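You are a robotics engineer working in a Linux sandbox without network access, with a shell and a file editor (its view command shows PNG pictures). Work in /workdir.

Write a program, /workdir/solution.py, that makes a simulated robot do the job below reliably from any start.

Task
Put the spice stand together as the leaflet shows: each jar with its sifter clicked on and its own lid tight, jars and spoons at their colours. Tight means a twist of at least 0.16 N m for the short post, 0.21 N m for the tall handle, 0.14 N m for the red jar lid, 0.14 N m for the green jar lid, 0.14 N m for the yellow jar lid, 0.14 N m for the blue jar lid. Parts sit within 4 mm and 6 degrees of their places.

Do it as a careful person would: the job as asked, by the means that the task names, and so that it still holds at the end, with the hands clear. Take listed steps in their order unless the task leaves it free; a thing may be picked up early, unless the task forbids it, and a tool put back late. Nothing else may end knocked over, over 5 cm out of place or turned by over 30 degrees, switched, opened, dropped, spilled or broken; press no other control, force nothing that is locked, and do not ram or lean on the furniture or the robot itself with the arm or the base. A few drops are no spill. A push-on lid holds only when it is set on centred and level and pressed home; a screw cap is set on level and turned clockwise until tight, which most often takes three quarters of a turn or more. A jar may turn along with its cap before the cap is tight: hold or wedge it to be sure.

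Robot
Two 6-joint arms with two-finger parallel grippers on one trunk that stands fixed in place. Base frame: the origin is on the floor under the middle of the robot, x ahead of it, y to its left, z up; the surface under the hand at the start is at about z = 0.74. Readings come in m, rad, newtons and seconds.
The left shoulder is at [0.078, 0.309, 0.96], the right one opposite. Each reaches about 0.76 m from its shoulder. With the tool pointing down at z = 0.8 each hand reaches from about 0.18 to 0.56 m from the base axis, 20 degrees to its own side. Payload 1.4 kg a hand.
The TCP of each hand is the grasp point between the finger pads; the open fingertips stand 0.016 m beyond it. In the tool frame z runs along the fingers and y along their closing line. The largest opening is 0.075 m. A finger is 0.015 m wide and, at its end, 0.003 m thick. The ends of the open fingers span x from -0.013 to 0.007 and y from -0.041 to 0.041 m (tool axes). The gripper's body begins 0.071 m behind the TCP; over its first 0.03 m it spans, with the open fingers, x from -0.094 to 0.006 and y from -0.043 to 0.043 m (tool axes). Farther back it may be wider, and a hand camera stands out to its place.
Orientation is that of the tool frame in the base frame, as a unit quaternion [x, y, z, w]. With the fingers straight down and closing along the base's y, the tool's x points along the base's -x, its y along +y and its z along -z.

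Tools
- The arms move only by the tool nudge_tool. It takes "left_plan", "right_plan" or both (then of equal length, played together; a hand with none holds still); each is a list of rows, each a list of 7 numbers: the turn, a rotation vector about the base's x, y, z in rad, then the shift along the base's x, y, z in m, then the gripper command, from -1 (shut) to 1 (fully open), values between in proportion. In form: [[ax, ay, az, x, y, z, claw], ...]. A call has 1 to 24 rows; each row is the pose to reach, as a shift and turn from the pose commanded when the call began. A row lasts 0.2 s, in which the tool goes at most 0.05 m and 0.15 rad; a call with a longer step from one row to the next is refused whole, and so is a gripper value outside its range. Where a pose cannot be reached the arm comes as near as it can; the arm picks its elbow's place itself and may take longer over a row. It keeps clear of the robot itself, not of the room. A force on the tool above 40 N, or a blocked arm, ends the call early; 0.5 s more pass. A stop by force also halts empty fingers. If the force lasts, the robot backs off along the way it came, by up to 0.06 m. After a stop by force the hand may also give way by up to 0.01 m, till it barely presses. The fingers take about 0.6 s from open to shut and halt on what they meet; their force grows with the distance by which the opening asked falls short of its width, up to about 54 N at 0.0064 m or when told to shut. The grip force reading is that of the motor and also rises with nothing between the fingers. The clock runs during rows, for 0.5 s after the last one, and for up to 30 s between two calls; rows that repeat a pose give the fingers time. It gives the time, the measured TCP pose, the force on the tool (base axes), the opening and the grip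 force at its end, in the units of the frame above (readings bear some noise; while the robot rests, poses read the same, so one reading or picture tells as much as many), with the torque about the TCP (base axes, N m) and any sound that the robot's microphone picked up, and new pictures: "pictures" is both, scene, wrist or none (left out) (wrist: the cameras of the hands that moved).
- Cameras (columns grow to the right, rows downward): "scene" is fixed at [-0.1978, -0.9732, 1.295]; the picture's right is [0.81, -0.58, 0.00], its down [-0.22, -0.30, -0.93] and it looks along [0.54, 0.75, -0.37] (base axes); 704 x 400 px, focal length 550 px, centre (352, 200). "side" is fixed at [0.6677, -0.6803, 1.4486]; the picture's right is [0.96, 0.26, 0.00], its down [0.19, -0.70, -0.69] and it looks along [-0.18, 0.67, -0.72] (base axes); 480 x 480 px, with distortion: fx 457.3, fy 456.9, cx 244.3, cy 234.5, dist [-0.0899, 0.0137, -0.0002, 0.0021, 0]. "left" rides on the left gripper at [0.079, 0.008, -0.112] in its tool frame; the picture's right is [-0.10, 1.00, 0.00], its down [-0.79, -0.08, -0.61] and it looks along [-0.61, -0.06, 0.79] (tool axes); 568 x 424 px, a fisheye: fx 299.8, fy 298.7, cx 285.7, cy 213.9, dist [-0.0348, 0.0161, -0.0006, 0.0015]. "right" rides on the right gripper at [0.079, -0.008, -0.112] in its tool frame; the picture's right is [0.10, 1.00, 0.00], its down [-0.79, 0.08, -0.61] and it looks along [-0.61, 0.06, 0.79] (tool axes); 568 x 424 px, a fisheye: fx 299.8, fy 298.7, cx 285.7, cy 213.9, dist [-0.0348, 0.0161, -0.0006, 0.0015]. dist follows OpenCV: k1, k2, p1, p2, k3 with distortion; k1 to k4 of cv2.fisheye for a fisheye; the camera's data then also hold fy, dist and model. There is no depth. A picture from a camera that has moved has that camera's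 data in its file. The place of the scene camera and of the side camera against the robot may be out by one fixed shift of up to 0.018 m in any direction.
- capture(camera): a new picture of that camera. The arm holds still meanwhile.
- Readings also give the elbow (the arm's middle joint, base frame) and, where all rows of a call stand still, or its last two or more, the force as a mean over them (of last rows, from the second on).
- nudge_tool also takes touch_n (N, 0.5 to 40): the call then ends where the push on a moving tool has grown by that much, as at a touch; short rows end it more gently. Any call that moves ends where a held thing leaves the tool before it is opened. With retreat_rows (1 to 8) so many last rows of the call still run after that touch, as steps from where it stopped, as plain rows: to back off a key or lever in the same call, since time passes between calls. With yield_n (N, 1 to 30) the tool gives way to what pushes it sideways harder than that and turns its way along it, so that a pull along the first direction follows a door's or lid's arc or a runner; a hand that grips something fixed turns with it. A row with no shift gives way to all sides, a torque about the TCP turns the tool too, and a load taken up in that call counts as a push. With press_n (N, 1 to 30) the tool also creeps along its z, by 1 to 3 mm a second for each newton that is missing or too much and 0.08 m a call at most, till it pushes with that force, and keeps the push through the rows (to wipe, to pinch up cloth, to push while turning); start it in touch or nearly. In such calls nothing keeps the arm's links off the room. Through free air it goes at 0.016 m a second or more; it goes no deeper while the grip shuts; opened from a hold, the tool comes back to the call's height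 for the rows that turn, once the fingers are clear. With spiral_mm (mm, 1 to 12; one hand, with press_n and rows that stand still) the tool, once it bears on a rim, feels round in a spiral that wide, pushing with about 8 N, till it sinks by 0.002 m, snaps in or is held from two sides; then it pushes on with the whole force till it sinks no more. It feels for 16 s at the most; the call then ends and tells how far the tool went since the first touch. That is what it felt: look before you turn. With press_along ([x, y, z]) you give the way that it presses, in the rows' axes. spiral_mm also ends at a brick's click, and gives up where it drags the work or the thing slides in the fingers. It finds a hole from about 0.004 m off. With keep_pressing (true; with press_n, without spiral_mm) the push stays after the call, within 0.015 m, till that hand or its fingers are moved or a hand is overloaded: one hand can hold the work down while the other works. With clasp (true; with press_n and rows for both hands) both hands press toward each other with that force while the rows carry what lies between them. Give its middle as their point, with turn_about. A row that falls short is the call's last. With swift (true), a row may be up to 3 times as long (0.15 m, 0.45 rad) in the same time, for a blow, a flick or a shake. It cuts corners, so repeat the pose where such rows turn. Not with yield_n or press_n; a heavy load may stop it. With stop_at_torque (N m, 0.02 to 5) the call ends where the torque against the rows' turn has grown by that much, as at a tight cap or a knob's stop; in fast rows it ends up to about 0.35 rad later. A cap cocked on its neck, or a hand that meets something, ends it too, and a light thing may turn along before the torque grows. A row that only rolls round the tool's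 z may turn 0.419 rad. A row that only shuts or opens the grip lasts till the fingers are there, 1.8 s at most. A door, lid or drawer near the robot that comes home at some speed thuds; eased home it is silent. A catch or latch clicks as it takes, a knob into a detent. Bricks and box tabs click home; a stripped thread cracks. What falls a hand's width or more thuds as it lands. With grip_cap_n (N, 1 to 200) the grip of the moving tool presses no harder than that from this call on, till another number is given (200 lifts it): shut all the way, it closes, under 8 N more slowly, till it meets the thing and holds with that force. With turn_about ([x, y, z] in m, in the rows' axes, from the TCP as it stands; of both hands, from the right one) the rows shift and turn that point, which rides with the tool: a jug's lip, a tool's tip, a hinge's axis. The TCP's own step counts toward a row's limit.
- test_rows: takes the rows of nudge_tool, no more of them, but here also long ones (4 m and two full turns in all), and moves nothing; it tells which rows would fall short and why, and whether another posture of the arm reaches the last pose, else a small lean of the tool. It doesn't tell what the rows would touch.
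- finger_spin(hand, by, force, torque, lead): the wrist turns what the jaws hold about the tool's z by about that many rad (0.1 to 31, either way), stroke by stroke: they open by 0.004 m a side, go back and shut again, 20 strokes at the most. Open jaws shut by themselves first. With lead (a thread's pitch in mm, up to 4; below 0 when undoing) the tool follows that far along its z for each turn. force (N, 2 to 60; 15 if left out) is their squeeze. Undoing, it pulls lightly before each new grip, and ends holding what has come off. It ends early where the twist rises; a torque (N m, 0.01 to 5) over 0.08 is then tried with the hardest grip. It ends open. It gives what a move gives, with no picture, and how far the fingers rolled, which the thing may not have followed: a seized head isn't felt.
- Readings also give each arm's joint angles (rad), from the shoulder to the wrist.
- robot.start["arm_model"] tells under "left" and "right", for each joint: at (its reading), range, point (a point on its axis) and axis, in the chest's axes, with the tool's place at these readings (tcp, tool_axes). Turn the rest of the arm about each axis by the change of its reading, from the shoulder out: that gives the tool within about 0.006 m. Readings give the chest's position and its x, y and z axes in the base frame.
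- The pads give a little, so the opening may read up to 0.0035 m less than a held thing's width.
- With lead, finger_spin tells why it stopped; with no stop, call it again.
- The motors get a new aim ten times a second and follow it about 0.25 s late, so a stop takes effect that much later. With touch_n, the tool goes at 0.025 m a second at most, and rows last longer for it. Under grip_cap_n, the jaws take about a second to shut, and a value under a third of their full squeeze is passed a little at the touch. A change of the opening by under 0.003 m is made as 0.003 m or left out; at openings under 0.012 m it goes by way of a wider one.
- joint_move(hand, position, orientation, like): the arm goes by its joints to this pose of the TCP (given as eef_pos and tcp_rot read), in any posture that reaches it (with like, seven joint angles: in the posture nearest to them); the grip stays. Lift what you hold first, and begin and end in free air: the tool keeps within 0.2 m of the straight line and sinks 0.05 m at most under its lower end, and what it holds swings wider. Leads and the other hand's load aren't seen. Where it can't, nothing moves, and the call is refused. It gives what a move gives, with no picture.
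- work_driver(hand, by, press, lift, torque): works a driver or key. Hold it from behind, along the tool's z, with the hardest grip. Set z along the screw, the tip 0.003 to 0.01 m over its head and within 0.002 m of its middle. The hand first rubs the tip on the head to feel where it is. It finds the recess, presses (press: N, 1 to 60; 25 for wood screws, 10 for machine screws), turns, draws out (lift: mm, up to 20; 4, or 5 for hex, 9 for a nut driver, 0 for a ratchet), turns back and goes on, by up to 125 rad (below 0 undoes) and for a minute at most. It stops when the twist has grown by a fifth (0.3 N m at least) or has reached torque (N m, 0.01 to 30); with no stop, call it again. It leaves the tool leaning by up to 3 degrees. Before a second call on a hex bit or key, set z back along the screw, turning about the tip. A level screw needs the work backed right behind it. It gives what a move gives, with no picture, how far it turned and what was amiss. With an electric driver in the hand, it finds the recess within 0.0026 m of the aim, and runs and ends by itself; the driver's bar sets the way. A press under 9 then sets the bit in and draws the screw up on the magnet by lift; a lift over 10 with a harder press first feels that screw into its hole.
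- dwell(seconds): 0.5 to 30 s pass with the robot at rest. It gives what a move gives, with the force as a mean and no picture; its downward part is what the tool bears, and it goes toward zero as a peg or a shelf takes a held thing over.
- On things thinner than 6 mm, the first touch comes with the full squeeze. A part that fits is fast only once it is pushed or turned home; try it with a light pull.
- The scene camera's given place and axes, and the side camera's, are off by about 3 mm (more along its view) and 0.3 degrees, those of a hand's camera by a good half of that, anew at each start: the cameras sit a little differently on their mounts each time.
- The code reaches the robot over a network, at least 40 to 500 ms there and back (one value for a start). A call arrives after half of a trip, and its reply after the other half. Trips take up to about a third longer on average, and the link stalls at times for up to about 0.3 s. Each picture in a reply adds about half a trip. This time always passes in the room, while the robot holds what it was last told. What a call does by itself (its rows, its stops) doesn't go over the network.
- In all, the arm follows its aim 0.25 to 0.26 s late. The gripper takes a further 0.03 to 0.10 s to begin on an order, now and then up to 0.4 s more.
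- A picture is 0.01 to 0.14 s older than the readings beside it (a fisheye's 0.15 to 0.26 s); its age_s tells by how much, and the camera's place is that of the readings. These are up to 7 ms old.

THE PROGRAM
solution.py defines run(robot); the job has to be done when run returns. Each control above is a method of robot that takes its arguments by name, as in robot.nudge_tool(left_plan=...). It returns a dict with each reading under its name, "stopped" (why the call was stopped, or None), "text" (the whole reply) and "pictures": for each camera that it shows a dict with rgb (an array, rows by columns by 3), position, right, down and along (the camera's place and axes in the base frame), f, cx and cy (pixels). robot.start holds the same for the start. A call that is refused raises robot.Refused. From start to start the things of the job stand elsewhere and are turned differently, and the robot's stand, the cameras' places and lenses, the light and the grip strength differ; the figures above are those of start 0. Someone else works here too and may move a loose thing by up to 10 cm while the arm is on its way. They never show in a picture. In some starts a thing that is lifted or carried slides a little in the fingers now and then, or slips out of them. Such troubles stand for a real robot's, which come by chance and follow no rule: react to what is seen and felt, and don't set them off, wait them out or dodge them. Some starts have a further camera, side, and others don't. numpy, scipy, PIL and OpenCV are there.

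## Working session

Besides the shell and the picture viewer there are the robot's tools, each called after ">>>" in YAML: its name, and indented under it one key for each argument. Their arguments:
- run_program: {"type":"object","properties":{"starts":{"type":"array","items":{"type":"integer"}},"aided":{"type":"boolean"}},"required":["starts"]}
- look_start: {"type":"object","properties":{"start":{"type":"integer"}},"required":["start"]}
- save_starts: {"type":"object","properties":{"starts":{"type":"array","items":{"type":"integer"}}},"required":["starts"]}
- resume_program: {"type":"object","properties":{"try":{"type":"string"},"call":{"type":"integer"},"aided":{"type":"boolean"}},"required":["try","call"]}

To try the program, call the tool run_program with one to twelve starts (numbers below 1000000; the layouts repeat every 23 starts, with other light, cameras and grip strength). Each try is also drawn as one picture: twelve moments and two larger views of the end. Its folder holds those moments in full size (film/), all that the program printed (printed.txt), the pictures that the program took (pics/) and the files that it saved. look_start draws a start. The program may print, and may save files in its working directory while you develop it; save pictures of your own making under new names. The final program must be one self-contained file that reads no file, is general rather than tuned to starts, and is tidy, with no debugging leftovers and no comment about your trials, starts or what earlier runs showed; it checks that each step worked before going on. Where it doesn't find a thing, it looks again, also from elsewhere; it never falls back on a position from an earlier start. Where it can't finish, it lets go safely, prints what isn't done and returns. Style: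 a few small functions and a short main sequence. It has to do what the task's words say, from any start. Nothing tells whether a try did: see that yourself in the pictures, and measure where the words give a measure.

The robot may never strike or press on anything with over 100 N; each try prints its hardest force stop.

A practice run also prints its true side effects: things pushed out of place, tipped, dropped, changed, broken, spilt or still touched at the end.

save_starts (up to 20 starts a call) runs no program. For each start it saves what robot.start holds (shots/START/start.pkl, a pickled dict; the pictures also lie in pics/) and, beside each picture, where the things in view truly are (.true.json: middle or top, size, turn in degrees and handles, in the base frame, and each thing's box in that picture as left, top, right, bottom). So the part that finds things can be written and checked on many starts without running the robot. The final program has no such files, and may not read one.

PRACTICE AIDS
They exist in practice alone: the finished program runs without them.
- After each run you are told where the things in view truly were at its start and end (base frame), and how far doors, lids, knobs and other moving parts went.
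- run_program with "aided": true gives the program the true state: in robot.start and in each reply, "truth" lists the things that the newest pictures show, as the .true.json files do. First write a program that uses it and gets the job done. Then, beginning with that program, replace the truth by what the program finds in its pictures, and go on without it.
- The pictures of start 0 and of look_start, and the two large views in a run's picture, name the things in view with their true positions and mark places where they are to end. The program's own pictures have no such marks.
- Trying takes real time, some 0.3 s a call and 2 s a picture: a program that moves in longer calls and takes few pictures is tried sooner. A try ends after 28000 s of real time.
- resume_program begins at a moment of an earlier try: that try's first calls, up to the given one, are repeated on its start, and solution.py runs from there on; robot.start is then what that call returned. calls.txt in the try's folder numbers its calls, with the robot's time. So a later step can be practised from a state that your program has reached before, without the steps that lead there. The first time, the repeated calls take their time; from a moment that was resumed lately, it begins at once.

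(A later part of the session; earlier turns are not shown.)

```bash
cd /workdir && cat src/g_hands.py
```

```text
# ---------------------------------------------------------------- looking and handling

PARK = (0.24, 0.34, 1.0, 0, 0, 0)       # x, y to the arm's own side, z, heading from outward, pitch, roll
LOOKOUTS = [(0.28, 0.20, 1.00, 0, 0, 0), (0.38, 0.29, 1.02, 0, 0.35, 0.5), (0.48, 0.22, 1.00, 0, 0.55, -0.4),
            (0.48, 0.08, 0.99, 0, 0.5, 0.3), (0.37, 0.03, 0.98, -0.5, 0.35, -0.3), (0.27, 0.06, 0.99, 0, 0.05, 0.9),
            (0.38, 0.16, 0.97, 1.0, 0.35, 0), (0.38, 0.16, 0.97, -0.8, 0.3, -0.6)]


def lookout(arm, x, y, z, yaw, pitch, roll):
    heading = np.arctan2(y - 0.3, x - 0.06) + yaw
    return tool_pose([x, arm.side * y, z], arm.side * heading, pitch, arm.side * roll)


class Cell:
    """The two arms, what they know of the table, and what they can do on it."""

    def __init__(self, robot):
        self.robot, self.arms = robot, [Arm(robot, hand) for hand in ("left", "right")]
        self.scene = Scene(self.arms)
        self.planner = Planner(self.scene)
        self.core, self.tours = self.planner.hull, 0
        self.suspects, self.fresh, self.stale, self.upset = set(), set(), False, False

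    def tour(self):
        """Pictures of the table from both hands, each time from somewhat different places."""
        views = []
        for arm in self.arms:
            for place in [] if arm.load else LOOKOUTS:
                whim = self.planner.random.uniform(-1, 1, 6) * [0.03, 0.03, 0.01, 0.2, 0.05, 0.3] * (self.tours > 0)
                pose = lookout(arm, *(place + whim))
                q, spare = ik(arm.side, pose)
                if spare > 0.05 and self.planner.gap(arm, q[None], OPEN)[0] > 0.015:
                    self.travel(arm, pose)
                    views.append(arm.picture())
        self.tours += 1
        return views

    def survey(self):
        """Looks the table over, calibrates the arms and finds the parts."""
        scene, planner = self.scene, self.planner
        for arm in self.arms:
            arm.reset()
        views = self.tour()
        scene.calibrate(views)
        for count in (10, 18, 20):
            for part in scene.all[:count]:
                if part.lost:
                    self.find(part, views)
            for view in views:
                scene.absorb(view)
            if not scene.known:
                raise Trouble("no part is in sight")
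            planner.hull = patch(scene.known)
            self.core = patch([part for part in scene.known if part.round])
        if scene.plate.found:
            planner.taboo.append((scene.plate.middle, 0.1))

    def search(self):
        """Looks the table over again for parts that are missing or have moved."""
        views = self.tour()
        shares = {part: 0 for part in self.scene.all if part.lost and part.parent not in (None, *self.arms)}
        for part in shares:
            part.lost = False
        for view in views:
            for part, share in self.scene.absorb(view).items():
                shares[part] = max(share, shares.get(part, 0))
        self.stale = False
        for part in self.scene.known:
            part.lost = shares.get(part, 1) < 0.5 and not part.seated
        for part in self.scene.all:
            if part.lost:
                self.find(part, views)

    def find(self, part, views):
        """Finds a part in the pictures."""
        if part.kind in ("post", "handle"):
            return self.find_wooden(part, views)
        evidence, pose = self.scene.find(part, views, outside(self.planner.hull, GRID).max(-1) < 0.13)
        self.scene.put(part, pose, self.scene.table, sigma(4, 3, 3, 3) if part.kind == "plate" else sigma(0.2, 4, 3, 0.2))
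        part.lost = evidence < (0.5 if part.kind == "sifter" else 0.27)

    def find_wooden(self, part, views):
        """Wood is hard to tell from the table: looks closely at each likely place, and tries the part both ways round."""
        scene, area = self.scene, outside(self.core, GRID).max(-1) < 0.13
        for _ in range(4):
            _, pose = scene.find(part, views, area)
            scene.put(part, pose, scene.table, sigma(0.2, 6, 8, 0.2))
            middle, close = shift(part.middle), []
            for arm, tool in self.planner.vantages(part, 3):
                self.travel(arm, tool)
                close.append(arm.picture())
            part.lost = True
            for view in close:
                self.notice(view)
            rated = [(0, pose), (0, middle @ about(Z, np.pi) @ inv(middle) @ pose)]
            for doubt in (sigma(0, 6, 8, 0), sigma(0, 2, 2, 0)):
                rated = [scene.rate(part, pose, close, doubt) for _, pose in rated]
            scene.put(part, scene.settled(part, max(rated, key=lambda f: f[0])[1]), scene.table, sigma(0.2, 4, 3, 0.2))
            if sum(scene.absorb(view, part).get(part, 0.45) - 0.5 for view in close) > 0:
                return
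            part.lost = True
            area &= norm((GRID - middle[:3, 3])[..., :2]) > 0.025

    def travel(self, arm, pose):
        """Takes a hand to a pose by a free way, with the other arm out of it."""
        for other in self.arms:
            parked = lookout(other, *PARK)
            if other.load:
                parked = frame(other.pose[:3, :3], parked[:3, 3] + 0.05 * X)
            if other is not arm and stride(other.pose, parked) > 1:
                other.drive(Way(self.planner, other, ik(other.side, parked)[0]).path())
        arm.drive(Way(self.planner, arm, ik(arm.side, pose)[0]).path())

    def notice(self, view, first=None):
        """Takes in a picture, and notes loose parts that seem gone."""
        support = self.scene.absorb(view, first)
        gone = {part for part, share in support.items() if share < 0.25 and part.parent is self.scene.table
                and norm(part.middle - view.tool[:3, 3]) < (0.35 if part.kind == "jar" else 0.15)}
        self.stale |= not gone <= self.suspects
        self.suspects |= gone
        self.fresh |= support.keys()
        return support

    def look(self, arm, part):
        """Takes a picture. Gives the share of this part's edges that are where they should be."""
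        if arm.load:
            self.scene.loosen(arm.load, np.r_[np.array([0.2, 0.6, 0.2]) * DEG, np.array([0.4, 0.1, 0.4]) * MM], arm.pose)
        view = arm.picture()
        if part.kind == "spoon" and part.seated:
            self.scene.respin(part, view)
        return self.notice(view, part).get(part, 0)

    def inspect(self, part, good=lambda: True):
        """Looks at a part from up to three sides, till it is seen well. Gives the best share of its edges found."""
        seen = 0
        for arm, tool in self.planner.vantages(part, 3):
            self.travel(arm, tool)
            if part.seated:
                self.scene.jostle(part)
            seen = max(seen, share := self.look(arm, part))
            if share >= 0.5 and good():
                break
        return seen

    def watch(self, arm, pose):
        """Looks for each loose jar that could have been moved to where the hand is going."""
        centres, radii = arm_balls(arm.side, ik(arm.side, pose)[0], OPEN)
        low = centres[centres[:, 2] - radii < SKY - 0.01]
        for jar in self.scene.jars if len(low) and getattr(arm.load, "kind", None) != "jar" else []:
            if jar.found and jar.loose and jar not in self.fresh and jar.distance(low).min() < 0.11:
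                for _, tool in self.planner.vantages(jar, 1, [arm]):
                    self.travel(arm, tool)
                    self.look(arm, jar)

    def descend(self, arm, part, pose):
        """Comes down to the pose that the function gives, once a look from above has shown that all is as it was."""
        seen, self.fresh = 0, set()
        for rise in self.planner.descent(arm, pose()):
            self.travel(arm, shift(rise * Z) @ pose())
            seen = self.check_load(arm) if arm.load else self.look(arm, part)
            if rise:
                self.watch(arm, pose() @ shift(0.03 * Z))
            if self.stale:
                raise Trouble("something has been moved")
        return seen

    def opening(self, arm, part, tool, width):
        """The widest useful opening that keeps the fingers off the neighbours."""
        others = [other for other in self.scene.known if other is not part]
        q = ik(arm.side, tool @ shift(np.outer([0, -0.02, -0.04], Z)))[0]
        for play in (0.012, 0.008):
            gaps = self.planner.part_gaps(others, *arm_balls(arm.side, q, min(width + 2 * play, OPEN)))
            if gaps.min() > 3 * MM and aim_gap(arm, q, width + 2 * play).min() > 0:
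                return min(width + 2 * play, OPEN)
        return width + 2 * PLAY

    def reach_for(self, arm, part, tool, width):
        """Brings the open fingers round a part, looking at it on the way. Where the closing line slants,
        the lower finger stays near the part and over the table, and the hand moves in as the fingers close."""
        opening = self.opening(arm, part, part.pose @ tool, width)
        slant = (part.pose @ tool)[2, 1]
        aside = shift(np.clip(3 * slant, -1, 1) * ((opening - width) / 2 - PLAY) * Y)
        arm.opening = opening
        for inspected in (False, True):
            seen = self.descend(arm, part, lambda: part.pose @ tool @ aside @ shift(-0.06 * Z))
            arm.glide(part.pose @ tool @ aside @ shift(-0.02 * Z))
            if max(seen, self.look(arm, part)) >= 0.36 or inspected:
                break
            arm.glide(arm.pose @ shift(-0.04 * Z))
            if self.inspect(part) < 0.36:
                part.lost = not part.seated
                raise Trouble(f"the {part.name} is not where it was")
        pose = part.pose @ tool
        short = pose @ shift(-self.planner.shortfall(arm, pose, width) * Z)
        if abs(slant) < 0.15:
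            arm.settle(short, within=1.3 * MM)
            return
        arm.settle(short @ aside @ shift(-0.008 * Z), within=1.3 * MM)
        arm.glide(short @ aside, 0.1)
        self.look(arm, part)
        poses = [*between(short @ aside, short, 2), *between(short, pose, 3)]
        openings = [*np.linspace(opening, width + 2 * PLAY, 3)[1:], *np.linspace(width + 2 * PLAY, width + MM, 4)[1:]]
        arm.send(arm.aims(ik(arm.side, np.array(poses))[0]), openings)

    def pick(self, move):
        """Takes a part and lifts it."""
        arm, part, scene = move.arm, move.part, self.scene
        ways = grips(part.kind, part.colour)
        width, point = ways.widths[move.grip], ways.points[move.grip]
        self.reach_for(arm, part, move.tool, width)
        arm.jaws(0, GRIPS[part.kind][3])
        if not -4.5 * MM < arm.gap - width < 3 * MM:
            self.stale = True
            raise Trouble(f"the fingers missed the {part.name}")
        arm.origin, local = part.pose, inv(arm.pose) @ part.pose
        axis, point = local[:3, 2], apply(local, point)
        square = frame(turn(np.cross(axis, unit(axis * [1, 0, 1]))))
        local = shift(point * [1, 0, 1]) @ square @ shift(-point) @ local
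        doubt = np.array([1, 1.5, 1, 0.8, 0.3, 0.8] if part.round and not part.lying else [1, 4, 1, 2, 0.3, 2])
        scene.put(part, arm.pose @ local, arm, doubt * np.repeat([DEG, MM], 3), arm.pose @ shift(point))
        if not part.round:
            scene.loosen(part, sigma(0, 5, 0, 0), part.pose @ shift(ways.points[move.grip]))
        arm.load, arm.width, part.seated = part, width, False
        arm.glide(shift(0.03 * Z) @ arm.pose, 0.3)
        self.check_load(arm)

    def check_load(self, arm):
        """Measures how a part sits in the fingers, and notices if it has left them."""
        part = arm.load
        seen = self.look(arm, part)
        if arm.gap < arm.width - 5 * MM:
            arm.load, part.lost, self.stale = None, True, True
            raise Trouble(f"the {part.name} has left the fingers")
        return seen

    def let_go(self, arm, width):
        """Opens the fingers and draws them back."""
        arm.jaws(min(width + 2 * PLAY, OPEN))
        arm.load, arm.bias = None, arm.bias * 0
        arm.glide(arm.pose @ shift(-0.05 * Z), 0.3)

    def spins(self, arm, goal, rise):
        """The tool poses, in the goal's frame, in which the held part could be brought there, and their costs."""
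        part = arm.load
        tools = (SPINS if part.spins(goal) else about(Z, np.arange(-1, 2) * 0.1 * (goal[2, 2] > 0.7))) @ inv(part.local)
        costs = self.planner.rate(arm, part, goal @ tools, np.full(len(tools), arm.width), rise, np.inf, 0, 3 * MM)
        return tools, np.minimum(costs, 99)

    def spin_for(self, arm, goal, rise):
        tools, costs = self.spins(arm, goal, rise)
        if costs.min() == 99:
            raise Trouble(f"the {arm.load.name} cannot be put there as it is held")
        return tools[costs.argmin()]

    @staticmethod
    def fitted(arm, tool):
        """The tool pose nearest to this one that puts the held part exactly on the goal's axis."""
        D = tool @ arm.load.local
        return about(Z, np.arctan2(D[1, 0] - D[0, 1], D[0, 0] + D[1, 1])) @ inv(arm.load.local)

    def set_down(self, arm, goal):
        """Puts the held part on the table."""
        part, scene = arm.load, self.scene
        tool = self.spin_for(arm, goal, 0.03)
        self.descend(arm, part, lambda: shift(0.03 * Z) @ goal @ self.fitted(arm, tool))
        goal = shift((scene.settled(part, goal) - goal)[2, 3] * Z) @ goal
        arm.glide(shift(0.004 * Z) @ goal @ self.fitted(arm, tool), 0.3)
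        arm.push([shift(-0.001 * Z) @ goal @ self.fitted(arm, tool)], -2.0 * Z)
        arm.relax()
        scene.put(part, scene.settled(part, part.pose), scene.table, sigma(0.2, 5, 3, 0.2))
        self.let_go(arm, arm.width)
        self.stale |= self.look(arm, part) < 0.36

    def draw(self, move, force):
        """Slides a part that the hand grips or bears on along the table, and notes where it should then be."""
        arm, part, start = move.arm, move.part, move.arm.pose
        step = (move.goal - part.pose)[:3, 3] * [1, 1, 0]
        poses = between(start, shift(step) @ start, int(norm(step) / (4 * MM)) + 1)
        stopped = arm.push(poses, force[0] * unit(step) - force[1] * Z)
        arm.relax()
        gone = shift((arm.pose - start)[:3, 3] * [1, 1, 0])
        self.scene.put(part, gone @ part.pose, self.scene.table, sigma(0.1, 5, 4, 0.1))
        if stopped:
            raise Trouble(f"the {part.name} does not slide")

    def slide_base(self, move):
        """Slides the base by its stud."""
        arm, width = move.arm, grips("base", None).widths[move.grip]
        self.reach_for(arm, move.part, move.tool, width)
        arm.jaws(0, GRIPS["base"][3])
        if abs(arm.gap - width) > 4.5 * MM:
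            raise Trouble("the fingers missed the stud of the base")
        self.draw(move, (5, -1))
        self.let_go(arm, width)
        self.stale |= self.look(arm, move.part) < 0.5

    def pull(self, move):
        """Draws a part that is too far off to be gripped nearer with the fingertips."""
        arm, part = move.arm, move.part
        arm.jaws(0, GRIPS["press"][3])
        step = move.goal @ inv(part.pose)
        self.descend(arm, part, lambda: shift(0.015 * Z) @ step @ part.pose @ move.tool)
        arm.settle(shift(0.012 * Z) @ part.pose @ move.tool, within=2 * MM)
        self.look(arm, part)
        arm.push([shift(-0.004 * Z) @ part.pose @ move.tool], -3 * Z, 16 * MM * Z)
        self.draw(move, (1.5, 3))
        arm.glide(shift(0.03 * Z) @ arm.pose)
        arm.jaws(OPEN)
        self.stale |= self.look(arm, part) < 0.5

    def carry_out(self, move):
        """Brings a part to another place on the table."""
        if move.part is self.scene.base:
            self.slide_base(move)
        elif move.grip is None:
            self.pull(move)
        else:
            self.pick(move)
            self.set_down(move.arm, move.goal)
```

```bash
cd /workdir && cat src/h_job.py src/e_arm.py
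```

```text
# ---------------------------------------------------------------- joining the parts

Thread = namedtuple("Thread", "tight pitch grip")
THREADS = {"post": Thread(0.16, 1.25 * MM, 50), "handle": Thread(0.21, 1.25 * MM, 50), "lid": Thread(0.14, 4 * MM, 60)}
SUNFLOWER = polar(np.sqrt(np.arange(16)), 2.4 * np.arange(16))


class Fitter(Cell):
    """Sets parts into their seats, screws them tight and clicks them home."""

    def probe(self, arm, over, spacing):
        """Dabs the held part onto its seat at one spot after another, till it goes in."""
        part = arm.load
        (rim, rest, slack, push), foot, drift = FITS[part.kind], part.local[:3, 3], np.zeros(3)

        def spot():
            return (inv(part.place) @ part.pose)[:3, 3]

        def bear(spots, shares):
            if arm.push(over(np.array(spots)), np.outer(shares, -push * Z), foot):
                raise Trouble(f"the {part.name} meets something")

        for aside in SUNFLOWER * spacing:
            hop = [aside + drift + (rim + rise * MM) * Z for rise in (5, 5, 5, 3.5, 2, 0.5, -1, -2)]
            bear([spot() * [1, 1, 0] + hop[0] * Z, *hop], [0, 0, 0, 0, 0, 0, 0.2, 0.6, 1])
            drift += 0.3 * (aside - spot()) * [1, 1, 0]
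            step = 4 * MM
            while spot()[2] < rim - 1.3 * MM:
                rim, level = spot()[2], spot() * [0.5, 0.5, 0]
                bear(level + np.outer(np.linspace(rim, max(rim - step, rest - 2 * MM), 4), Z), np.ones(4))
                step = min(2 * step, 12 * MM)
            rim = spot()[2]
            if rim < rest + slack:
                return True
        return False

    def insert(self, arm):
        """Lowers the held part into its seat, and lets go of it there."""
        part = arm.load
        mouth, rest, slack, _ = FITS[part.kind]
        tool = self.spin_for(arm, part.place @ shift(rest * Z), mouth - rest + 0.015)

        def over(spot):
            return part.place @ shift(spot) @ self.fitted(arm, tool)

        self.descend(arm, part, lambda: over((mouth + 0.015) * Z))
        for hand in self.arms:
            hand.snapped = False
        for k, spacing in enumerate((0.55, 0.8, 1.0, 0.7, 1.2, 0.9)):
            arm.glide(over((mouth + 6 * MM) * Z), 0.3)
            self.check_load(arm)
            arm.settle(over((mouth + 4 * MM) * Z), part.local[:3, 3], 1.2 * MM)
            entered = self.probe(arm, over, spacing * MM)
            self.scene.jostle(part)
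            seen = self.check_load(arm)
            arm.relax()
            miss = (inv(part.place) @ part.pose)[:3, 3]
            if entered and seen >= 0.4 - 0.1 * k and norm(miss[:2]) < 4 * MM and miss[2] < (rest + slack + mouth) / 2:
                break
        else:
            raise Trouble(f"the {part.name} does not enter its seat")
        rest *= part.kind != "spoon"
        yaw = about(Z, rotvec(inv(part.place) @ part.pose)[2] * (not part.round))
        self.scene.put(part, part.place @ shift(rest * Z) @ yaw, part.holder, sigma(1.5, 6, 0.6, 2))
        part.seated = True
        self.let_go(arm, arm.width)
        if not self.sits(arm, part, min(rest + slack + 3 * MM, mouth - 1.5 * MM)):
            part.seated = False
            raise Trouble(f"the {part.name} does not sit in its place")

    def sits(self, arm, part, height):
        """Whether pictures, if need be from several sides, show a part level in its seat and under this height."""
        def good():
            miss = inv(part.seat) @ part.local
            return miss[2, 3] < height and norm(miss[:2, 3]) < 5 * MM and miss[2, 2] > np.cos(6 * DEG)

        seen = self.look(arm, part)
        if seen < 0.5 or not good():
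            self.scene.loosen(part, sigma(1.5, 5, 0.8, 2.5))
            seen = max(seen, self.inspect(part, good))
        if seen < 0.3:
            part.seated, part.lost = False, True
        return part.seated and good()

    def wind(self, arm, part, tool, span, reserve):
        """Turns the gripped part clockwise by up to this angle. Gives the angle reached, and whether the part has
        stood up to the torque that makes it tight, with a reserve for the friction in the joints."""
        (tight, pitch, _), press = THREADS[part.kind], PRESSES[part.kind]
        angles = np.arange(0, span + 8 * DEG, 0.5 * DEG)
        sinks = np.minimum(angles * pitch / (2 * np.pi), max((part.local - part.seat)[2, 3], 0))
        path = part.pose @ shift(np.outer(-sinks, Z)) @ about(Z, -angles) @ tool
        point, end = apply(inv(tool), tool[2, 3] * Z), len(path) - 16

        def reached():
            return norm(rotvec(inv(path) @ arm.pose)).argmin()

        def holds():
            for _ in range(2):
                if arm.push(path[[min(reached() + 5, len(path) - 1)]], -press * Z, point):
                    raise Trouble(f"the {part.name} cannot be turned")
                if arm.moment(part.middle) < 0.6 * tight + 0.05:
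                    return False
            return arm.moment(part.middle) > tight + reserve

        firm = holds()
        for _ in range(8):
            if firm or reached() > end - 12:
                break
            stopped = arm.push(path[reached():end + 1:14][:22], -press * Z, point, stop_at_torque=0.13)
            firm = (stopped or arm.moment(part.middle) > tight) and holds()
        part.local = part.local @ shift(-sinks[reached()] * Z)
        return angles[reached()], firm

    def screw(self, part):
        """Turns a part clockwise, stroke by stroke, till it is tight. A lid is pressed down hard meanwhile,
        so that its jar stays put."""
        arm, tool, width, span, cost = self.planner.stroke(part)
        if cost == np.inf:
            raise Trouble(f"no hand can turn the {part.name}")
        self.reach_for(arm, part, tool, width)
        opening, thread, turned = arm.opening, THREADS[part.kind], 0
        length = FITS[part.kind].rest / thread.pitch * 2 * np.pi
        for _ in range(int((length + 3 * np.pi) / span) + 3):
            arm.settle(part.pose @ tool, within=1.3 * MM)
            arm.jaws(0, thread.grip)
            if abs(arm.gap - width) > 4.5 * MM:
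                raise Trouble(f"the {part.name} is not gripped well")
            angle, firm = self.wind(arm, part, tool, span, 0.1 if turned < length + np.pi else 0.06)
            turned += angle
            arm.relax()
            arm.jaws(opening)
            self.scene.jostle(part)
            if firm:
                self.let_go(arm, width)
                if self.sits(arm, part, 3 * MM):
                    return
                break
            back = np.linspace(-angle, 0, int(angle / (7 * DEG)) + 2)
            arm.drive(ik(arm.side, part.pose @ about(Z, back) @ tool)[0], 1)
            self.look(arm, part)
        raise Trouble(f"the {part.name} does not go down tight")

    def press(self, part):
        """Presses on a sifter with the shut fingertips, harder and harder, till it is heard to snap home."""
        arm, tool, _, _, cost = self.planner.stroke(part, "press", [0])
        if cost == np.inf:
            raise Trouble(f"no hand can press on the {part.name}")
        arm.jaws(0, GRIPS["press"][3])
        self.descend(arm, part, lambda: part.pose @ shift(0.02 * Z) @ tool)
        arm.settle(part.pose @ shift(0.004 * Z) @ tool, 16 * MM * Z, 1.3 * MM)
        for force in (3, 14, 20, 25, 30, 34, 38, 42):
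            if arm.push([part.pose @ tool], -force * Z, 16 * MM * Z) or arm.snapped or norm(arm.force) > 34:
                break
        arm.relax()
        arm.glide(shift(0.03 * Z) @ arm.pose)
        arm.jaws(OPEN)
        self.scene.jostle(part)

    def click(self, part):
        """Clicks a sifter home. One that stays silent under two different presses has to be set on anew."""
        for tried in range(3):
            if any(arm.snapped for arm in self.arms):
                self.scene.put(part, part.place, part.holder, sigma(1, 0, 0.3, 1))
                return
            if tried < 2:
                self.press(part)
                self.planner.whim += 2
        part.seated = False
        raise Trouble(f"the {part.name} does not click")


# ---------------------------------------------------------------- the job

class Job(Fitter):
    """Follows the leaflet part by part, and starts a part anew where something goes wrong."""

    def next_move(self, part):
        """The next move that brings a part nearer to its seat, and whether it ends there."""
        mouth, rest, *_ = FITS[part.kind]
        for yaws in self.planner.facings() if part.kind == "plate" else [[0]]:
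            seats = [shift(part.seat[:3, 3]) @ about(Z, yaw) for yaw in yaws]
            goals = [part.holder.pose @ seat @ shift(rest * Z) for seat in seats]
            if move := self.planner.next_move(part, goals, mouth - rest + 0.015):
                for seat, goal in zip(seats, goals):
                    if move.goal is goal:
                        part.seat = seat
                        return move, True
                return move, False
        raise Trouble(f"no hand can bring the {part.name} to its place")

    def fetch(self, part):
        """Gets a part into a hand that can seat it, clearing the way and changing the grip as needed."""
        for _ in range(8):
            if self.stale or not (part.found and part.holder.found):
                self.search()
            if not (part.found and part.holder.found):
                raise Trouble(f"the {part.name} or its place is not in sight")
            move, last = self.next_move(part)
            if last:
                self.pick(move)
                return move.arm
            self.carry_out(move)
        raise Trouble(f"the {part.name} gets no nearer to its place")

    def berth(self):
        """Slides a base that stands too far off for the work to where the hands reach all round it."""
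        for _ in range(8):
            if self.stale or not self.scene.base.found:
                self.search()
            if not self.scene.base.found or remoteness(self.scene.base.middle) < 0.465:
                return
            if not (move := self.planner.berth()):
                raise Trouble("the base cannot be brought nearer")
            self.carry_out(move)

    def make_room(self, parts):
        """Moves aside those parts that could not be picked up from where they lie once the stand is built."""
        base, planner = self.scene.base, self.planner
        for _ in range(10):
            if self.stale:
                self.search()
            hemmed = [part for part in parts if base.found and part.found and part.loose and planner.hemmed(part, part.pose)]
            moves = (planner.clearing(part, [(base.middle, base.radius + 0.03)], 0) for part in hemmed)
            if not (move := next(filter(None, moves), None)):
                return
            self.carry_out(move)

    def mount(self, part):
        if not part.seated:
            self.insert(self.fetch(part))
        if self.stale:
            self.search()
        if part.kind in THREADS:
            self.screw(part)
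        elif part.kind == "sifter":
            self.click(part)
        part.done = True

    def free(self, arm):
        """Gets a hand out of touch with everything."""
        arm.reset()
        arm.bias *= 0
        if arm.load and arm.gap < arm.width - 5 * MM:
            arm.load.lost, arm.load, self.stale = True, None, True
        if not arm.load and arm.opening == 0:
            arm.jaws(min(arm.gap + 2 * PLAY, OPEN))
        for _ in range(4):
            if self.planner.gap(arm, arm.joints[None], arm.gap)[0] < 0.012:
                exits = shift(np.outer([0.02, 0.012, 0], Z)) @ arm.pose @ shift(np.outer([0, -0.012, -0.02], Z))
                q, spare = ik(arm.side, exits)
                arm.glide(exits[(self.planner.gap(arm, q, arm.gap) - (spare < 0)).argmax()], 0.3)

    def recover(self):
        """Frees the hands, finds what has moved, and puts down what is held."""
        for arm in self.arms:
            self.free(arm)
        if self.stale:
            self.search()
        for arm in self.arms:
            if arm.load:
                spots = self.planner.spots(arm.load, [(self.scene.base.middle, 0.1)], 8)
                spots.insert(0 if arm.origin[2, 3] < TABLE + 0.03 else len(spots), arm.origin)
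                self.set_down(arm, min(spots, key=lambda spot: self.spins(arm, spot, 0.03)[1].min() // 3))
        self.upset = False

    def attempt(self, step, *parts):
        """Tries a step several times, each time in a somewhat different way."""
        self.suspects = set()
        for k in range(7):
            self.planner.whim = 0.5 * k
            try:
                if self.upset:
                    self.recover()
                return step(*parts)
            except (Trouble, self.robot.Refused) as trouble:
                print(trouble)
                self.upset = True
        return None

    def ready(self, part):
        """Whether all that has to come before a part is done."""
        before = [other for step in self.scene.steps for other in step if other.holder is part.holder]
        return (part.holder.done or part.holder is self.scene.base) and all(
            other.done for other in before[:before.index(part)] if other.kind in ("plate", "sifter"))

    def ease(self, part):
        """How hard it is to take a part as things lie; the easiest goes first."""
        return self.planner.holds(part, part.pose).min() if part.found else np.inf

    def park(self):
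        for arm in self.arms:
            arm.opening = OPEN
            self.travel(arm, lookout(arm, *PARK))


def run(robot):
    job = Job(robot)
    job.attempt(job.survey)
    job.attempt(job.berth)
    for k, step in enumerate(job.scene.steps):
        job.attempt(job.make_room, sum(job.scene.steps[k + 1:], []))
        waiting = [part for part in step if job.ready(part)]
        while waiting:
            waiting.sort(key=job.ease)
            job.attempt(job.mount, waiting.pop(0))
    job.attempt(job.park)
    missing = [part.name for step in job.scene.steps for part in step if not part.done]
    print("Not done: " + ", ".join(missing) if missing else "The spice stand is put together.")


# ---------------------------------------------------------------- moving an arm

GIVE = 1.13 / np.array([80, 80, 80, 10, 10, 10])            # rad between a joint and its aim for each N m
DRAG = np.array([5, 16, 9, 8, 9, 6]) / 1000                 # rad by which a moving motor trails its aim
BACKLASH = np.array([2.5, 0.9, 0.3, 0.3, 1.3, 0.7]) / 1000  # rad by which a moving link trails its motor
OPEN = 75 * MM


class Trouble(Exception):
    """A step did not go as planned."""


def stride(A, B):
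    """The way from one pose to another, in the longest rows that the robot takes."""
    return np.maximum(norm(B[..., :3, 3] - A[..., :3, 3]) / 0.045, norm(rotvec(inv(A) @ B)) / 0.135)


def between(A, B, count):
    """Poses on the straight line from A to B."""
    share = np.arange(1, count + 1)[:, None] / count
    return frame(A[:3, :3] @ turn(share * rotvec(inv(A) @ B)), A[:3, 3] + share * (B - A)[:3, 3])


class Arm:
    """One arm. Its true joint angles differ from the readings q by the backlash and by the calibration in error."""
    parent = None

    def __init__(self, robot, hand):
        self.robot, self.hand, self.side = robot, hand, 1 if hand == "left" else -1
        self.error, self.lean, self.seen_at = np.zeros(24), np.zeros(6), np.full(6, 9.0)
        self.q, self.bias, self.opening, self.load = None, np.zeros(6), OPEN, None
        self.width, self.origin, self.snapped = 0, None, False
        self.read(robot.start)
        self.aim = self.q

    def read(self, reply):
        q = np.delete(reply[self.hand + "_joint angles"], 2)
        point = fk(self.side, q)[:3, 3]
        J = jacobian(self.side, q, point)
        q = q + J.T @ np.linalg.solve(J @ J.T + 0.15 ** 2 * np.eye(3), reply[self.hand + "_eef_pos"] - point)
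        if self.q is not None:
            self.lean = np.clip(self.lean + (q - self.q) / BACKLASH, -1, 1)
        self.q, self.gap, self.reply = q, reply[self.hand + "_finger_gap"], reply
        self.snapped |= any(line.startswith("heard") and "snap" in line for line in reply["text"].splitlines())

    def fade(self, q):
        return np.exp(-norm(q - self.seen_at) / 0.4)

    def slack(self, q):
        """How the calibration changes the joint angles in this posture."""
        lever = jacobian(self.side, q, apply(fk(self.side, q), np.array([-0.04, 0, -0.1])))[2]
        return np.hstack([np.eye(6), np.diag(lever), np.eye(6) * self.fade(q)])

    def offset(self, q):
        return self.slack(q) @ self.error[:18]

    @property
    def joints(self):
        return self.q - self.lean * BACKLASH + self.offset(self.q)

    @property
    def pose(self):
        return fk(self.side, self.joints)

    def reset(self):
        """Makes the joints aim at where they are."""
        pose = fk(self.side, self.q)
        try:
            self.read(self.robot.joint_move(hand=self.hand, position=pose[:3, 3].tolist(),
                                            orientation=Rotation.from_matrix(pose[:3, :3]).as_quat().tolist(),
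                                            like=np.insert(self.q, 2, 0).tolist()))
            self.aim = ik(self.side, pose)[0]
        except self.robot.Refused:
            self.aim = self.q

    def send(self, aims, openings=None, pictures="none", **options):
        """Plays the joints' aims as rows. Gives the reason for a stop, if there was one."""
        rows, last = [], self.aim
        for q, opening in zip(np.clip(aims, *LIMITS.T), openings or [self.opening] * len(aims)):
            count = int(1.1 * stride(fk(self.side, last), fk(self.side, q)) + 1)
            rows += [[*step, 2 * opening / OPEN - 1] for step in np.linspace(last, q, count + 1)[1:]]
            last, self.opening = q, opening
        for batch in np.array_split(rows, (len(rows) + 23) // 24):
            start, poses = fk(self.side, self.aim), fk(self.side, batch[:, :6])
            plan = np.c_[rotvec(poses[:, :3, :3] @ start[:3, :3].T), (poses - start)[:, :3, 3], batch[:, 6]]
            self.read(self.robot.nudge_tool(**{self.hand + "_plan": plan.tolist()}, pictures=pictures, **options))
            if reason := self.reply["stopped"] or "out of reach" * ("out of reach" in self.reply["text"]):
                self.reset()
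                return reason
            self.aim = batch[-1, :6]
        return None

    def aims(self, path, pace=np.inf):
        """Aims that lead the joints along a path, ahead of them by their friction and backlash."""
        aims, last, lean = [], self.joints, self.lean
        for q in path:
            lean = np.clip(lean + (q - last) / 0.0007, -1, 1)
            lead = lean * (DRAG + BACKLASH) + self.bias - self.offset(q - self.error[:6])
            count = int(stride(fk(self.side, last), fk(self.side, q)) / pace + 1)
            aims += list(np.linspace(last, q, count + 1)[1:] + lead)
            last = q
        return aims

    def drive(self, path, pace=0.9):
        """Goes through free air along a path of the joints, and learns by how much it falls short."""
        aims = self.aims(path, pace)
        if self.send(aims + aims[-1:]):
            raise Trouble(f"the {self.hand} arm was stopped")
        self.bias = np.clip(self.bias + 0.4 * (path[-1] - self.joints), -0.04, 0.04)

    def glide(self, pose, pace=0.5):
        """Goes straight to a pose."""
        start = self.pose
        self.drive(ik(self.side, between(start, pose, int(stride(start, pose) / 0.4 + 1)))[0], pace)

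    def settle(self, pose, point=np.zeros(3), within=0.8 * MM):
        """Glides to a pose, and tries again till a point of the tool frame stands where it should."""
        for _ in range(6):
            self.glide(pose, 0.3)
            if (miss := norm((apply(self.pose, point) - apply(pose, point)) * [1, 1, 0.4])) < within:
                break
        if miss > 5 * MM:
            raise Trouble(f"the {self.hand} hand does not get where it should")

    def push(self, poses, forces, point=np.zeros(3), pace=0.25, **options):
        """Goes through poses in touch with something, bearing on it with forces at a point of the tool frame."""
        forces = np.broadcast_to(forces, (len(poses), 3))
        path = ik(self.side, np.array(poses))[0]
        aims = [aim + GIVE * (force @ jacobian(self.side, q, apply(pose, point)))
                for aim, q, pose, force in zip(self.aims(path), path, poses, forces)]
        count = int(stride(fk(self.side, self.aim), fk(self.side, aims[0])) / pace + 1)
        return self.send([*np.linspace(self.aim, aims[0], count + 1)[1:], *aims[1:], aims[-1]], **options)

    @property
    def force(self):
        return np.array(self.reply[self.hand + "_force"])

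    def moment(self, axis):
        """The torque that the hand meets about an upright axis through this point."""
        return self.reply[self.hand + "_moment"][2] + np.cross(self.pose[:3, 3] - axis, self.force)[2]

    def relax(self):
        """Stops bearing on anything."""
        self.send([self.q + self.bias] * 2)

    def jaws(self, opening, force=None):
        self.opening = opening
        self.send([self.aim] * 3, **({"grip_cap_n": force} if force else {}))

    def picture(self):
        self.send([self.aim], pictures="wrist")
        return View(self, self.reply["pictures"][self.hand])
```

```bash
cd /workdir && cat src/d_scene.py
```

```text
# ---------------------------------------------------------------- what the robot knows

DEG = np.pi / 180
ARM_SPREAD = np.r_[np.array([0.5, 0.7, 0.7, 1.3, 1.4, 3]) * DEG,      # joint offsets
                   np.array([0, 1, 1, 5, 5, 0]) * DEG,                # sag per metre of lever
                   np.array([0.1, 0.1, 0.1, 0.2, 0.2, 0.25]) * DEG,   # what differs from posture to posture
                   np.full(3, 0.25 * DEG), np.full(3, 1.5 * MM)]      # the camera on its mount
CLUES = {"base": [("white", 45, BASE_TOP * Z, 3)],      # shade, size of its patch, where it is on the part, tries
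         "plate": [("blue", 22, HOLES["blue"] + PLATE_TOP * Z, 6)],
         "lid": [(None, 14, 20 * MM * Z, 4)],
         "sifter": [("white", 11, 9 * MM * Z, 6)],
         "jar": [(None, 16, 55 * MM * Z, 4)],
         "spoon": [(None, 12, 65 * MM * Z, 4)],
         "handle": [("wood", 14, 48 * MM * Z, 8)],
         "post": [("wood", 11, 25 * MM * Z, 4), ("white", 5, 50 * MM * Z, 5)]}
CELL = 4 * MM
GRID = np.stack(np.meshgrid(np.arange(0.1, 0.9, CELL), np.arange(-0.6, 0.6, CELL), [0], indexing="ij"), -1)[:, :, 0]


def cells(points):
    """Columns and rows of points in the GRID."""
    return np.rint((points - GRID[0, 0])[..., 1::-1] / CELL).astype(np.int32)


def sigma(tilt, yaw, slide, height):
    return np.array([tilt * DEG, tilt * DEG, yaw * DEG, slide * MM, slide * MM, height * MM])


class Table:
    parent, slot = None, slice(0, 6)

    def __init__(self):
        self.local = shift([0.5, 0, TABLE])

    @property
    def pose(self):
        return self.local

    def spot(self, xy, yaw=0.0):
        """The pose on the table top under this point."""
        return self.pose @ shift([*(xy[:2] - self.pose[:2, 3]), 0]) @ about(Z, yaw)


class Scene:
    """The arms' calibration and the poses of all parts, kept by one Kalman filter."""

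    def __init__(self, arms):
        self.arms, self.table = arms, Table()
        self.base, self.plate, self.post, self.handle = (Part(k) for k in ("base", "plate", "post", "handle"))
        self.jars, self.lids, self.spoons = ([Part(k, c) for c in COLOURS] for k in ("jar", "lid", "spoon"))
        self.sifters = [Part("sifter") for _ in COLOURS]
        self.all = [self.base, self.plate, *self.lids, *self.jars, *self.spoons, *self.sifters, self.handle, self.post]
        self.steps = [[self.post], [self.plate], [self.handle], self.jars, self.sifters, self.lids, self.spoons]
        seats = [(self.post, self.base, BASE_TOP * Z), (self.plate, self.post, POST_TOP * Z),
                 (self.handle, self.post, (POST_TOP + PLATE_TOP) * Z)]
        for c, jar, sifter, lid, spoon in zip(COLOURS, *self.steps[3:]):
            seats += [(jar, self.plate, HOLES[c] - POST_TOP * Z), (spoon, self.plate, SOCKETS[c] - POST_TOP * Z),
                      (sifter, jar, SIFTER_FOOT * Z), (lid, jar, LID_FOOT * Z)]
        for part, holder, place in seats:
            part.holder, part.seat = holder, shift(place)
        for k, arm in enumerate(arms):
            arm.slot = slice(6 + 24 * k, 30 + 24 * k)
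        for k, part in enumerate(self.all):
            part.slot = slice(54 + 6 * k, 60 + 6 * k)
        self.spread = np.diag(np.r_[sigma(0.05, 1, 10, 2), ARM_SPREAD, ARM_SPREAD, np.zeros(6 * len(self.all))] ** 2)

    @property
    def known(self):
        return [part for part in self.all if part.found]

    def put(self, part, pose, parent, doubt, at=None):
        """Says where a part is and what it rests on or is held by."""
        part.parent, part.local, part.lost = parent, inv(parent.pose) @ pose, False
        self.spread[part.slot] = self.spread[:, part.slot] = 0
        self.loosen(part, doubt, at)

    def loosen(self, part, doubt, at=None):
        """Allows for a motion of the part, given in the frame at."""
        root = adjoint(inv(part.pose) @ (shift(part.middle) if at is None else at)) * doubt
        self.spread[part.slot, part.slot] += root @ root.T

    def jostle(self, part):
        """Allows for the play of a seated part and of all that bears it, after it has been pushed on."""
        plays = {"jar": sigma(0.3, 0, 1.2, 0), "plate": sigma(0.1, 2, 0.3, 0), "base": sigma(0, 0, 0.5, 0)}
        if part.seated:
            self.loosen(part, sigma(0.2, 0, 0.05, 0.7))
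        while (part := part.holder) and part.found:
            self.loosen(part, plays.get(part.kind, np.zeros(6)))

    def influence(self, thing):
        """How the filter's state moves a part or a hand, in the base frame."""
        S = np.zeros((6, len(self.spread)))
        if thing in self.arms:
            S[:, thing.slot][:, :18] = screws(thing.side, thing.q) @ thing.slack(thing.q)
        elif thing:
            S = self.influence(thing.parent)
            S[:, thing.slot] = adjoint(thing.pose)
        return S

    def seen_from(self, view, part):
        """How the filter's state moves a part against the camera, in the part's frame."""
        S, arm = self.influence(part), view.arm
        S[:, arm.slot] -= np.c_[screws(arm.side, view.q) @ arm.slack(view.q), adjoint(view.pose)]
        S = adjoint(inv(part.pose)) @ S
        S[2] *= not part.round
        return S

    def correct(self, H, miss, noise):
        gain = np.linalg.solve(H @ self.spread @ H.T + noise, H @ self.spread).T
        step = gain @ miss
        self.spread -= gain @ H @ self.spread
        self.spread = (self.spread + self.spread.T) / 2
        for arm in self.arms:
            arm.error = arm.error + step[arm.slot]
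        for thing in self.known + [self.table]:
            thing.local = thing.local @ twist(step[thing.slot])

    def rods(self, but=None):
        return np.vstack([np.zeros((0, 9))] + [part.rods() for part in self.known if part is not but])

    def measure(self, view, part, enough=0.5):
        """Fits one part to a picture. Gives the share of its edges that were found, or None if that tells nothing."""
        S, others = self.seen_from(view, part), self.rods(but=part)
        spread, step = S @ self.spread @ S.T, np.zeros(6)
        for narrow in (1, 0.2, 0):
            outline = Outline(view, part, part.pose @ twist(step), others)
            if len(outline) < 14:
                return None
            if narrow:
                step = step + best_step([outline], spread * narrow)
        offset, found = outline.edges()
        J = np.einsum("mi,mij->mj", outline.normal, outline.slope)
        miss, sight = offset + J @ step, apply(inv(part.pose), view.pose[:3, 3])
        scale = view.focal[0] / norm(sight) * MM
        same = 4 if part.parent in self.arms else 1     # a held part shows the same errors in each picture
        shared = np.c_[np.full(len(J), 0.3 + 0.12 * scale), 0.25 * outline.normal, 0.003 * same * J[:, 3:] @ sight,
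                       J @ adjoint(shift(part.height / 2 * Z)) * sigma(0.25 * same, 0.2 * same, 0.12, 0.12)]
        model, trust = J @ spread @ J.T + shared @ shared.T, found * 1.0
        for width in (2.0, 1.2, 0.9, 0.9):
            noise = (0.6 + 0.15 * scale) ** 2 / (trust + 1e-6)
            left = noise * np.linalg.solve(model + np.diag(noise), miss)
            trust = found / (1 + (left / width / (0.8 + 0.15 * scale)) ** 2) ** 2
        support = (trust > 0.3).mean()
        if support >= enough:
            self.correct(J @ S, miss, shared @ shared.T + np.diag(noise))
            view.place()
        elif outline.share < 0.4:
            return None
        return support

    def absorb(self, view, first=None):
        """Takes in all that a picture shows. Gives, for each part in sight, the share of its edges found."""
        arm = view.arm
        fade, local = arm.fade(view.q), arm.slot.start + np.arange(12, 18)
        self.spread[local] *= fade
        self.spread[:, local] *= fade
        self.spread[local, local] += ARM_SPREAD[12:18] ** 2 * (1.1 - fade ** 2)
        arm.error[12:18] *= fade
        arm.seen_at = view.q
        view.place()
        support = {}
        for part in sorted(self.known, key=lambda p: (p.kind in ("post", "handle", "jar"), p is first)):
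            if norm(part.middle - view.pose[:3, 3]) < 0.5:
                share = self.measure(view, part)
                if part is first and share is not None and share < 0.5:
                    share = self.catch(view, part)
                if share is not None:
                    support[part] = share
        return support

    def catch(self, view, part):
        """Fits a part that may have shifted more than was allowed for."""
        free = part.parent is not self.table or not part.round
        for doubt, enough in ((sigma(1.5 * free, 3, 1.5, free), 0.5), (sigma(5 * free, 10, 4, 3 * free), 0.55)):
            spread = self.spread.copy()
            self.loosen(part, doubt)
            if (share := self.measure(view, part, enough) or 0) >= enough:
                return share
            self.spread = spread
        return self.measure(view, part, 0.36)

    def calibrate(self, views):
        """Finds the joints' offsets from spots that several pictures show alike."""
        sift, features, pairs = cv2.SIFT_create(500, contrastThreshold=0.03), [], []
        for view in views:
            grey = cv2.cvtColor(view.rgb, cv2.COLOR_RGB2GRAY)
            bright = cv2.erode((cv2.blur(grey, (7, 7)) > 60).astype(np.uint8), np.ones((5, 5)))
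            bright[int(0.75 * len(grey)):] = 0
            spots, looks = sift.detectAndCompute(grey, bright)
            if len(spots) > 10:
                rays = view.rays(np.array([s.pt for s in spots]) - 0.25)
                pairs += [(views.index(view), k, *rays[a.queryIdx], *others[a.trainIdx])
                          for k, others, their in features for a, b in cv2.BFMatcher().knnMatch(looks, their, 2)
                          if a.distance < 0.7 * b.distance]
                features.append((views.index(view), rays, looks))
        pairs = np.array(pairs)
        scale = np.tile(ARM_SPREAD * (np.arange(24) // 6 != 2), 2)
        free = np.flatnonzero(scale)

        def misses(x):
            for arm, error in zip(self.arms, (np.eye(48)[:, free] @ x * scale).reshape(2, 24)):
                arm.error = error
            for view in views:
                view.place()
            A, B = np.array([view.pose for view in views])[pairs[:, :2].T.astype(int)]
            a, b = (np.einsum("nij,nj->ni", T[:, :3, :3], pairs[:, k:k + 3]) for T, k in ((A, 2), (B, 5)))
            line = unit(A[:, :3, 3] - B[:, :3, 3])
            return (np.cross(a, b) * line).sum(1) / np.hypot(norm(np.cross(line, a)), norm(np.cross(line, b)))

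        x = np.zeros(len(free))
        for width in (0.06, 0.03, 0.015, 0.008, 0.005, 0.004):
            miss = misses(x)
            J = np.transpose([(misses(x + 0.01 * step) - miss) * 100 for step in np.eye(len(x))])
            weight = 1 / (1 + (miss / width) ** 2) ** 2
            weight *= 60 / weight.sum() / 0.003 ** 2
            spread = np.linalg.inv(J.T * weight @ J + np.eye(len(x)))
            x = x - spread @ (J.T * weight @ miss + x)
        misses(x)
        self.spread[np.ix_(free + 6, free + 6)] = spread * np.outer(scale[free], scale[free])

    def clues(self, part, views, area, shade, size, height, count):
        """The likeliest places for a patch of this shade, in a top view made from all pictures."""
        points = GRID + height * Z
        total, seen = np.zeros((2, *GRID.shape[:2]), np.float32)
        for view in views:
            picture = view.shades[..., SHADES.index(shade)].astype(np.float32) / 255
            if shade == "wood":
                picture = cv2.erode(picture, np.ones((5, 5))) * norm(view.edges[1].astype(np.float32)) / 127
            free = (view.shades[..., SHADES.index("lit")] > 200).astype(np.uint8)
            free[int(0.62 * len(free)):] = 0
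            for other in self.known:
                if other is not part:
                    hull = cv2.convexHull(view.pixels(apply(other.pose, other.shape.skin)).astype(np.int32))
                    cv2.fillConvexPoly(free, hull, 0)
            pixels = view.pixels(points).astype(np.float32)
            free = cv2.remap(cv2.erode(free, np.ones((7, 7))), pixels, None, cv2.INTER_NEAREST)
            weight = (norm(points - view.pose[:3, 3]) / 0.3) ** -3 * free
            total += weight * cv2.remap(picture, pixels, None, cv2.INTER_LINEAR)
            seen += weight
        top = total / (seen + 0.1)
        heat = cv2.GaussianBlur(top, (0, 0), size / 4) - (0.8 + 1 / size) * cv2.GaussianBlur(top, (0, 0), size / 1.8)
        heat[~area], places = -1, []
        for _ in range(count):
            places.append(points.reshape(-1, 3)[heat.argmax()])
            heat[norm(points - places[-1]) < max(2.2 * size, 25) * MM] = -1
        return places

    def rate(self, part, pose, views, doubt):
        """Moves a supposed pose onto the edges of several pictures. Gives the evidence, which has to come
        from all sides of the part, and the better pose."""
        others = self.rods(but=part)
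        outlines = [o for o in (Outline(view, part, pose, others, 40) for view in views) if len(o) > 8]
        if not outlines:
            return 0.0, pose
        root = adjoint(inv(pose) @ shift(apply(pose, part.height / 2 * Z))) * doubt
        root[2] *= not part.round
        step = best_step(outlines, root @ root.T)
        evidence = np.concatenate([o.match(step[None], 1)[0] for o in outlines])
        rows = np.vstack([o.rows for o in outlines])
        sides = (rows[:, 1] > 0) + 2 * np.minimum(rows[:, 2] / part.height * 3, 2).astype(int) * (pose[2, 2] < 0.7)
        counts = np.bincount(sides)
        means = np.maximum(np.bincount(sides, evidence) + 0.3, 0.3) / (counts + 4)
        return np.exp(np.average(np.log(means), weights=np.minimum(counts, 12))), pose @ twist(step)

    def guesses(self, part, views, area, rest):
        """Rough fits of a part in this rest at all likely places, each with the views that show it best."""
        lying = rest[2, 2] < 0.7
        for shade, size, mark, count in CLUES[part.kind]:
            mark = apply(rest, mark)
            height = self.table.pose[2, 3] + mark[2]
            for place in self.clues(part, views, area, shade or part.colour, size, height, count):
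                near = sorted((v for v in views if v.shows(place[None] + 0.01 * Z, self.rods(but=part))[0]),
                              key=lambda v: norm(v.pose[:3, 3] - place))[:5]
                slide = 18 if lying and part.height > 0.08 else min(size, 13)
                for yaw in circle(12 if lying or not part.round else 1):
                    pose = self.table.spot(place, yaw) @ shift(mark * [-1, -1, 0]) @ rest
                    yield *self.rate(part, pose, near[:3], sigma(0, 10, slide, 0)), near

    def find(self, part, views, area):
        """Searches the pictures for a loose part within an area of the GRID. Gives the evidence and the pose."""
        found = [guess for rest in part.attitudes() for guess in self.guesses(part, views, area, rest)]
        for doubt, keep in ((sigma(0, 6, 6, 0), 16), (sigma(0, 3, 2, 0), 8), (sigma(0, 1, 1, 0), 3)):
            doubt = doubt + sigma(3, 0, 0, 2) * (part.kind == "plate")
            found = sorted(found, key=lambda f: -f[0])[:keep]
            found = [(*self.rate(part, self.settled(part, pose), near, doubt), near) for _, pose, near in found]
        evidence, pose, _ = max(found, key=lambda f: f[0])
        return evidence, self.settled(part, pose)

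    def respin(self, part, view):
        """Finds how a spoon has turned in its socket."""
        poses = [part.pose @ about(Z, yaw) for yaw in circle(12)]
        _, pose = max((self.rate(part, pose, [view], sigma(2, 12, 0.5, 1)) for pose in poses), key=lambda f: f[0])
        self.put(part, pose, part.holder, sigma(2, 8, 0.6, 2))

    def settled(self, part, pose):
        """The nearest pose in which a loose part rests on the table."""
        if part.kind == "plate":
            return pose
        axis = pose[:3, 2]
        spot = self.table.spot(apply(pose, part.height / 2 * Z), np.arctan2(-axis[1], -axis[0]))
        return spot @ part.rest(axis[2] < 0.7)
```

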